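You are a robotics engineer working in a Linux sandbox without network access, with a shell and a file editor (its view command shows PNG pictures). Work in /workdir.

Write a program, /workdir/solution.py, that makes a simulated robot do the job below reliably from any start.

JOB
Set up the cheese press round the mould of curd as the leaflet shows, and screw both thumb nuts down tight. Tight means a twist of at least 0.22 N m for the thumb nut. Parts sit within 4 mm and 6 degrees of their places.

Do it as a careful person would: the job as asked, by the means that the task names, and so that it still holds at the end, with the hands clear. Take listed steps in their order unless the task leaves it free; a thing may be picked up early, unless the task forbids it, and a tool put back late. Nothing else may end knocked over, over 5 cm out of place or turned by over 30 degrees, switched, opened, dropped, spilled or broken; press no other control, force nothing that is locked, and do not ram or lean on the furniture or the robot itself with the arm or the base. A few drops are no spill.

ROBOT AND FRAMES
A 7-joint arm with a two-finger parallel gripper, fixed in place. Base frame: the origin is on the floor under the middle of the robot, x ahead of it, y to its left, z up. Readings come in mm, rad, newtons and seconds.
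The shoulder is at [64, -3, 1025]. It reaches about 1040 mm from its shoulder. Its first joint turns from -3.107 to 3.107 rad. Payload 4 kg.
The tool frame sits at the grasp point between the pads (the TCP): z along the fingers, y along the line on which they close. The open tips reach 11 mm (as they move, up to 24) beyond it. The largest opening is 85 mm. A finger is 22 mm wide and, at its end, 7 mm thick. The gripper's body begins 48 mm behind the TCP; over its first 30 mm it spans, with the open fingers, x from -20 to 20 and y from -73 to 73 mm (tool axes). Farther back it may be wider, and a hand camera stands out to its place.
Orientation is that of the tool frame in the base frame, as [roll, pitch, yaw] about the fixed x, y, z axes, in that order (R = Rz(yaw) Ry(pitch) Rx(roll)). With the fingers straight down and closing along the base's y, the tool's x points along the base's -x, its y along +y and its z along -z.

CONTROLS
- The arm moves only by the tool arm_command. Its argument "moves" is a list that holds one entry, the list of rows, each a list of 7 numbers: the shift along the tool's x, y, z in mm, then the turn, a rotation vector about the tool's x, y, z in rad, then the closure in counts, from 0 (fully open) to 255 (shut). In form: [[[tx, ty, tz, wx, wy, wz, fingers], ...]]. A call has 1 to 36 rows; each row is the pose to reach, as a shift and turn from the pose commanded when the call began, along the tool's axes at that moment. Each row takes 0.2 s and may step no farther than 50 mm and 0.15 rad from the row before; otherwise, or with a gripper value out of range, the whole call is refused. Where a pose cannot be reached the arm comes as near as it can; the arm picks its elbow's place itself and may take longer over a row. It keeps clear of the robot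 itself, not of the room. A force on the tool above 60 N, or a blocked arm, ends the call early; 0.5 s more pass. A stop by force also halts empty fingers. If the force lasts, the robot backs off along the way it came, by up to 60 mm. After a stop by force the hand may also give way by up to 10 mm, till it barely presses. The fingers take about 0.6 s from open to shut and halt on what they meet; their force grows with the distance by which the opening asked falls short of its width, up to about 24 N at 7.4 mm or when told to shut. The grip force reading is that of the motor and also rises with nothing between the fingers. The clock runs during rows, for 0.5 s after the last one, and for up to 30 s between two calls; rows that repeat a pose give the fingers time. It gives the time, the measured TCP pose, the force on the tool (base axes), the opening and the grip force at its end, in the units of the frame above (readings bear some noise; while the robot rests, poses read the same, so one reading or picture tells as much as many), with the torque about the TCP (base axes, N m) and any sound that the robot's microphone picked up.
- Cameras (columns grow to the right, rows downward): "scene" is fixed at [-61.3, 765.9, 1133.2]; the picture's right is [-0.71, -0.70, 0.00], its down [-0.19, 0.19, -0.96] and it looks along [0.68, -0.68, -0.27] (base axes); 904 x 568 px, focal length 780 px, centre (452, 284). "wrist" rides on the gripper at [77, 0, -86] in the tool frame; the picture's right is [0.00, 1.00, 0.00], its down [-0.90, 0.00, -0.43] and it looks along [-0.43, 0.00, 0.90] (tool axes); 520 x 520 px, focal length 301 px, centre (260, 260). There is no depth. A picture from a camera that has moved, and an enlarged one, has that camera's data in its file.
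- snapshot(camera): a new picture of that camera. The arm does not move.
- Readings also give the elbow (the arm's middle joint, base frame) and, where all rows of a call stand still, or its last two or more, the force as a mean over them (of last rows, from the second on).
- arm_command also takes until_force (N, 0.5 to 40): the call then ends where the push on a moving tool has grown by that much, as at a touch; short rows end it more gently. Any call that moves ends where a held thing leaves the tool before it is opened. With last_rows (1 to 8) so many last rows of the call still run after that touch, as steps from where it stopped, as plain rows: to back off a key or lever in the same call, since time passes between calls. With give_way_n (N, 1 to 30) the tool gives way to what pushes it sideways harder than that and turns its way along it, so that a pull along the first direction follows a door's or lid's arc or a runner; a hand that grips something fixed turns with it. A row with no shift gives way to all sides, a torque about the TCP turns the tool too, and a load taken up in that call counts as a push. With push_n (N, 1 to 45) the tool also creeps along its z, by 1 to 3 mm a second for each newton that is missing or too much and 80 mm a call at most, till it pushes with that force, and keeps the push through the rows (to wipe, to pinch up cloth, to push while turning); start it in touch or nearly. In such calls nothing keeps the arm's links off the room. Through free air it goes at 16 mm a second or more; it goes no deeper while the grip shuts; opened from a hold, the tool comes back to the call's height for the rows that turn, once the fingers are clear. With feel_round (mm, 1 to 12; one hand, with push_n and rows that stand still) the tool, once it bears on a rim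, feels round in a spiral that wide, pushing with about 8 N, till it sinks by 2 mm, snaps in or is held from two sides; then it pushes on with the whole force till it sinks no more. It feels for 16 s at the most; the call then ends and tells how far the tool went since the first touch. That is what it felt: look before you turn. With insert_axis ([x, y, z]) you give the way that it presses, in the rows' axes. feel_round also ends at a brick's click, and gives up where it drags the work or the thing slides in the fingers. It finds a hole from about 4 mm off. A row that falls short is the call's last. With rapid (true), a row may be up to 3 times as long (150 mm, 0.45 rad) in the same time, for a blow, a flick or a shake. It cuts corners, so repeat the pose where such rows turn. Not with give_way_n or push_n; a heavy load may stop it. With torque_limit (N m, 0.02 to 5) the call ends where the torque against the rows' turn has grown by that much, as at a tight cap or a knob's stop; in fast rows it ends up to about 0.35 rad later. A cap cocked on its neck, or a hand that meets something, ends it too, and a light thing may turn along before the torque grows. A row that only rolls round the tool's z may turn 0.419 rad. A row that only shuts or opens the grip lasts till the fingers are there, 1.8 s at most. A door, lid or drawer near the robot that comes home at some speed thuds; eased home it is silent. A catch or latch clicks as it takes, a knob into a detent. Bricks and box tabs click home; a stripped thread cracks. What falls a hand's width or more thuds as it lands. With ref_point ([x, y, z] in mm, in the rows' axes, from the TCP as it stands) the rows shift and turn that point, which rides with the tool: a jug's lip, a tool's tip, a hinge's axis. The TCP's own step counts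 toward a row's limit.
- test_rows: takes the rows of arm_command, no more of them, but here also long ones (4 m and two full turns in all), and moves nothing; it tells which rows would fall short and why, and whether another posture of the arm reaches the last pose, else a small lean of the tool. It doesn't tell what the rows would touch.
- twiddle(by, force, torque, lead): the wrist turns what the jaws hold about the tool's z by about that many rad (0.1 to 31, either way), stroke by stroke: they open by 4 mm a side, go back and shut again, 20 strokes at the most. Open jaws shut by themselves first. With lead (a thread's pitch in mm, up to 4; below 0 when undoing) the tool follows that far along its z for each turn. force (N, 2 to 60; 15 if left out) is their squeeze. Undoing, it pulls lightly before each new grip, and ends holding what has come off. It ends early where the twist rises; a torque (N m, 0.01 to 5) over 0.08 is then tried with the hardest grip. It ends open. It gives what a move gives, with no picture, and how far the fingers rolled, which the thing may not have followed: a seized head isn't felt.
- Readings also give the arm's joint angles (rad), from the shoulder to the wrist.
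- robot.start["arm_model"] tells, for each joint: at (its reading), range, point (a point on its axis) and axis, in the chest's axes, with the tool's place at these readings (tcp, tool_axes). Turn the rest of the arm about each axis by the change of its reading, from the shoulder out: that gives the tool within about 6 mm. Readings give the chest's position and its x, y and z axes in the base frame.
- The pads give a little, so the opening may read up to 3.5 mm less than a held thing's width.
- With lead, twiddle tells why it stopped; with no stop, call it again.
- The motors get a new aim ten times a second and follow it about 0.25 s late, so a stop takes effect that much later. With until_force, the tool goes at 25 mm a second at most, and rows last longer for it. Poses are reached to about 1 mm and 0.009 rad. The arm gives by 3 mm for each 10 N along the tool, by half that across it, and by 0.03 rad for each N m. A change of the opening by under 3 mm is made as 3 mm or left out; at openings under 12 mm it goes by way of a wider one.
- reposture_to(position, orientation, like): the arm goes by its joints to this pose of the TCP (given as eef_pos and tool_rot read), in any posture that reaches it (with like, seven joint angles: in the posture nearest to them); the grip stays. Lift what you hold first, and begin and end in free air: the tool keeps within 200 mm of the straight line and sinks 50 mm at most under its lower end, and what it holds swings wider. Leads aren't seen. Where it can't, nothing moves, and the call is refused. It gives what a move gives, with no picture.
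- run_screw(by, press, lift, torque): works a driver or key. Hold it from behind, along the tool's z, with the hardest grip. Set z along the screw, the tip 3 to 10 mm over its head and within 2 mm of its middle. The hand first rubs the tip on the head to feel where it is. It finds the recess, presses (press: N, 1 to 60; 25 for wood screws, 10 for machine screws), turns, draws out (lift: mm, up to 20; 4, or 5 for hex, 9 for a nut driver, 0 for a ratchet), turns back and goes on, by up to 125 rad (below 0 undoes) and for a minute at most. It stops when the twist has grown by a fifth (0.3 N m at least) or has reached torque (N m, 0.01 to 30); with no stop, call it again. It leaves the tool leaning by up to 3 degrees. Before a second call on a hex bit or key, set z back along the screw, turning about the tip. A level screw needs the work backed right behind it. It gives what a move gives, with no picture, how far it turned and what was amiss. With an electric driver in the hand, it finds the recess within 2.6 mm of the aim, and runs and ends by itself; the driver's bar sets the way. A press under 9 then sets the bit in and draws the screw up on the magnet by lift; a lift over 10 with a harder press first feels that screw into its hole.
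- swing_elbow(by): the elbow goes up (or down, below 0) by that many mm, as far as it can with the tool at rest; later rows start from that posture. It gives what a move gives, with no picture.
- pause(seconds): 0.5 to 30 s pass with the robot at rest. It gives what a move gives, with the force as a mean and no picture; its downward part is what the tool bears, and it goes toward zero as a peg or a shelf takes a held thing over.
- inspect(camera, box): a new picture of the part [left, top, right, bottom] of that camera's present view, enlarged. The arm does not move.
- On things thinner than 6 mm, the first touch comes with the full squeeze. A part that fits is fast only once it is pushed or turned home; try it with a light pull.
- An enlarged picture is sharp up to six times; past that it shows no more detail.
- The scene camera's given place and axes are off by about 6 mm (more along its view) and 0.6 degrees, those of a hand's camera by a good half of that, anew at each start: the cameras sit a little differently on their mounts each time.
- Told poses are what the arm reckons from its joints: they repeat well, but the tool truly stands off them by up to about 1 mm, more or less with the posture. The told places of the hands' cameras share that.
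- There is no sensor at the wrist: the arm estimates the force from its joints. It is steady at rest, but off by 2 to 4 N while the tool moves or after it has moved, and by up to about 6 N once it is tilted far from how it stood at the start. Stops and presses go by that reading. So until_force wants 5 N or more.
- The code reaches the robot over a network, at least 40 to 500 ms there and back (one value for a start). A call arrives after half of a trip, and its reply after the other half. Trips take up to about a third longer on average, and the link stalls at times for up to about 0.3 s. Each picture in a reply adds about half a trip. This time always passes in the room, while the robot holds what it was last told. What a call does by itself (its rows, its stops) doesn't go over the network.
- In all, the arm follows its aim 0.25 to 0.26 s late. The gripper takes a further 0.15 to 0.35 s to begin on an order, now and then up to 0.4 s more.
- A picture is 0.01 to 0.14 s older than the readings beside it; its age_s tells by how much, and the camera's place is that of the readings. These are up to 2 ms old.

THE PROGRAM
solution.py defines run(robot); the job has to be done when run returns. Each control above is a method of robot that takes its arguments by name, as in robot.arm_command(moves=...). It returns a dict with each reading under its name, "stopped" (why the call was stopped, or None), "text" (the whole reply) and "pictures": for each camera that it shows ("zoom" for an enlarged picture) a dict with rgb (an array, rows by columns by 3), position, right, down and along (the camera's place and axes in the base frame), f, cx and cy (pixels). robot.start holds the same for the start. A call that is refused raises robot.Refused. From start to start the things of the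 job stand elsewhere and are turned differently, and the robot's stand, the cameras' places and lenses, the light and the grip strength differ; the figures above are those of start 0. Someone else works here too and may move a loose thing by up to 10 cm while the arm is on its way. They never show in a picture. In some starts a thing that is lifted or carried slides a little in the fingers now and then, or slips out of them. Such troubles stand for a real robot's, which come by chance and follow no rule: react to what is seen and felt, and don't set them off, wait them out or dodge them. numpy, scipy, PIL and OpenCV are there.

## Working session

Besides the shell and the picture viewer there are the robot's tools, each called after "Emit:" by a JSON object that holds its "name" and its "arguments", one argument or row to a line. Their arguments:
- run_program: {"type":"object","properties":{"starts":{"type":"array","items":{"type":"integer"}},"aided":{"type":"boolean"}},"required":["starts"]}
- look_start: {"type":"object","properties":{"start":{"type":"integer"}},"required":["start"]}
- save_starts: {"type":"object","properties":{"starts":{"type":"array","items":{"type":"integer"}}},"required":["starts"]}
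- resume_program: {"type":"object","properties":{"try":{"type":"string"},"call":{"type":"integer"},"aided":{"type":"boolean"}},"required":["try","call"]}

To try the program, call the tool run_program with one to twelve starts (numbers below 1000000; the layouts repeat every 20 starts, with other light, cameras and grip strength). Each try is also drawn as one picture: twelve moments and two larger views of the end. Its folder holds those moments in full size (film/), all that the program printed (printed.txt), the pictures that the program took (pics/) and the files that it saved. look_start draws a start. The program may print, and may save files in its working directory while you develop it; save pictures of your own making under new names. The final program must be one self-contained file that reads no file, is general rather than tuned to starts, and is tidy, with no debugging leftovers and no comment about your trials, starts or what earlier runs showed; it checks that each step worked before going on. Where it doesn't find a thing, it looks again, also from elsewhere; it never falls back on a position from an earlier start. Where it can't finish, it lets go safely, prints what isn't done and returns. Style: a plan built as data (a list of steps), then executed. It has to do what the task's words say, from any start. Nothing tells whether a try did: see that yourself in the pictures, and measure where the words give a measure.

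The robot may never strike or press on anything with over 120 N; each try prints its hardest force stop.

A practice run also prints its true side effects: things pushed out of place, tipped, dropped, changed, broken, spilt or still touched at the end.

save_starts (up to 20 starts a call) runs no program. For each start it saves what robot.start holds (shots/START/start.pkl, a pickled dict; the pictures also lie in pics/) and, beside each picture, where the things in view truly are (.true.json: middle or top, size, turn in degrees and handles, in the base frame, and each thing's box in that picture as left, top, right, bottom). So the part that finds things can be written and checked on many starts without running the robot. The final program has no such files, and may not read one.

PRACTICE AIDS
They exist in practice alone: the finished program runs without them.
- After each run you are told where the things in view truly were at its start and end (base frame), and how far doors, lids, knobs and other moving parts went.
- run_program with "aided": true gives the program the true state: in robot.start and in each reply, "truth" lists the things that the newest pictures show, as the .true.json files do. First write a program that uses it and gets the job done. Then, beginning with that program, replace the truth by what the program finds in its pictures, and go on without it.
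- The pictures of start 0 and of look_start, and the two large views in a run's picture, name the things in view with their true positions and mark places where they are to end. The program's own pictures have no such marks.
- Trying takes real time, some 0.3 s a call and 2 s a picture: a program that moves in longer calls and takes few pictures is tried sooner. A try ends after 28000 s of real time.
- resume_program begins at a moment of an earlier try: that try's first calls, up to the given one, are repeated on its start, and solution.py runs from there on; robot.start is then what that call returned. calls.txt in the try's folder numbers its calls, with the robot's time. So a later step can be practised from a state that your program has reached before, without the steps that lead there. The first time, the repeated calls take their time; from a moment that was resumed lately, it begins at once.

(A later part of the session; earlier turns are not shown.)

View /workdir/dev/sheet117.png

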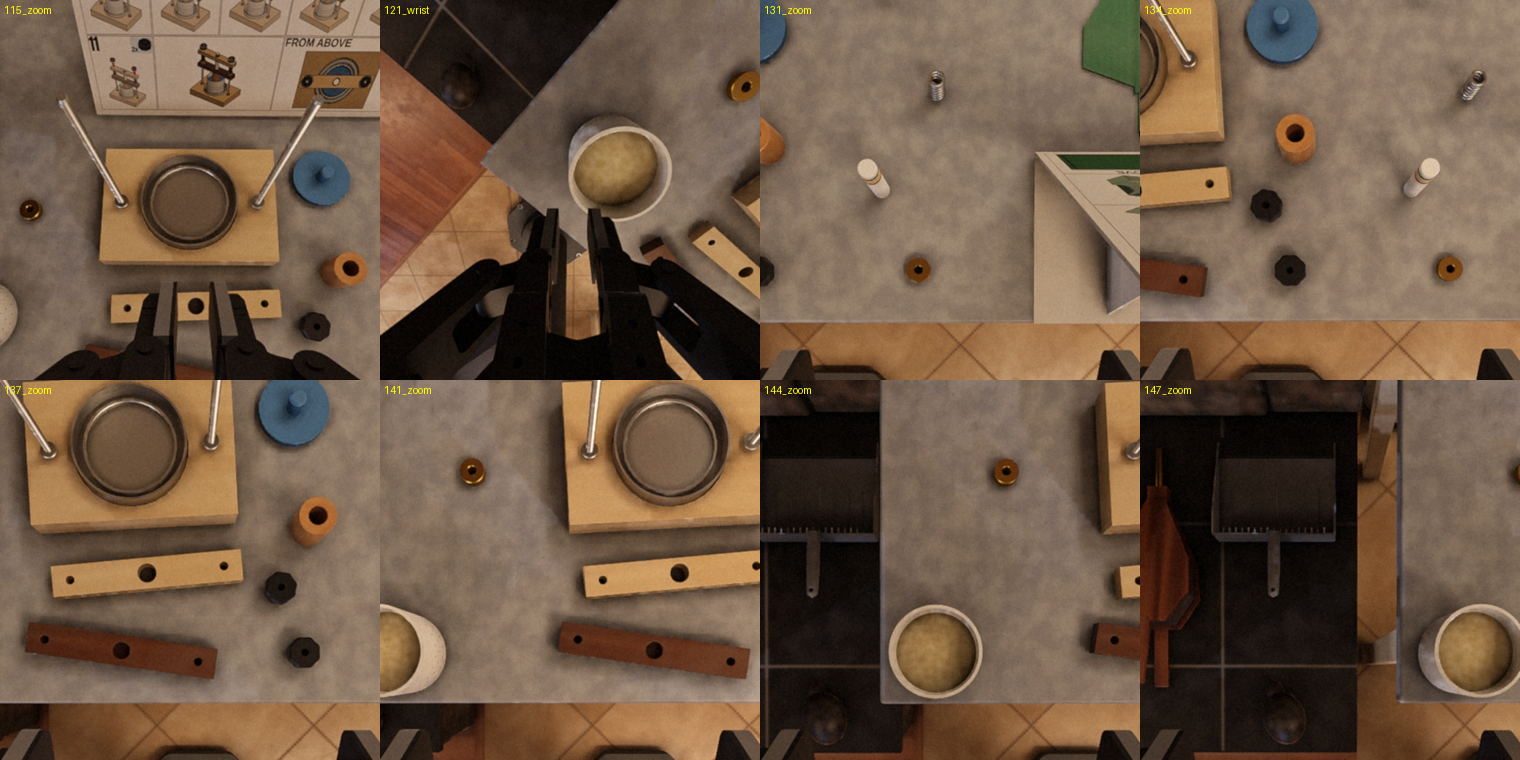

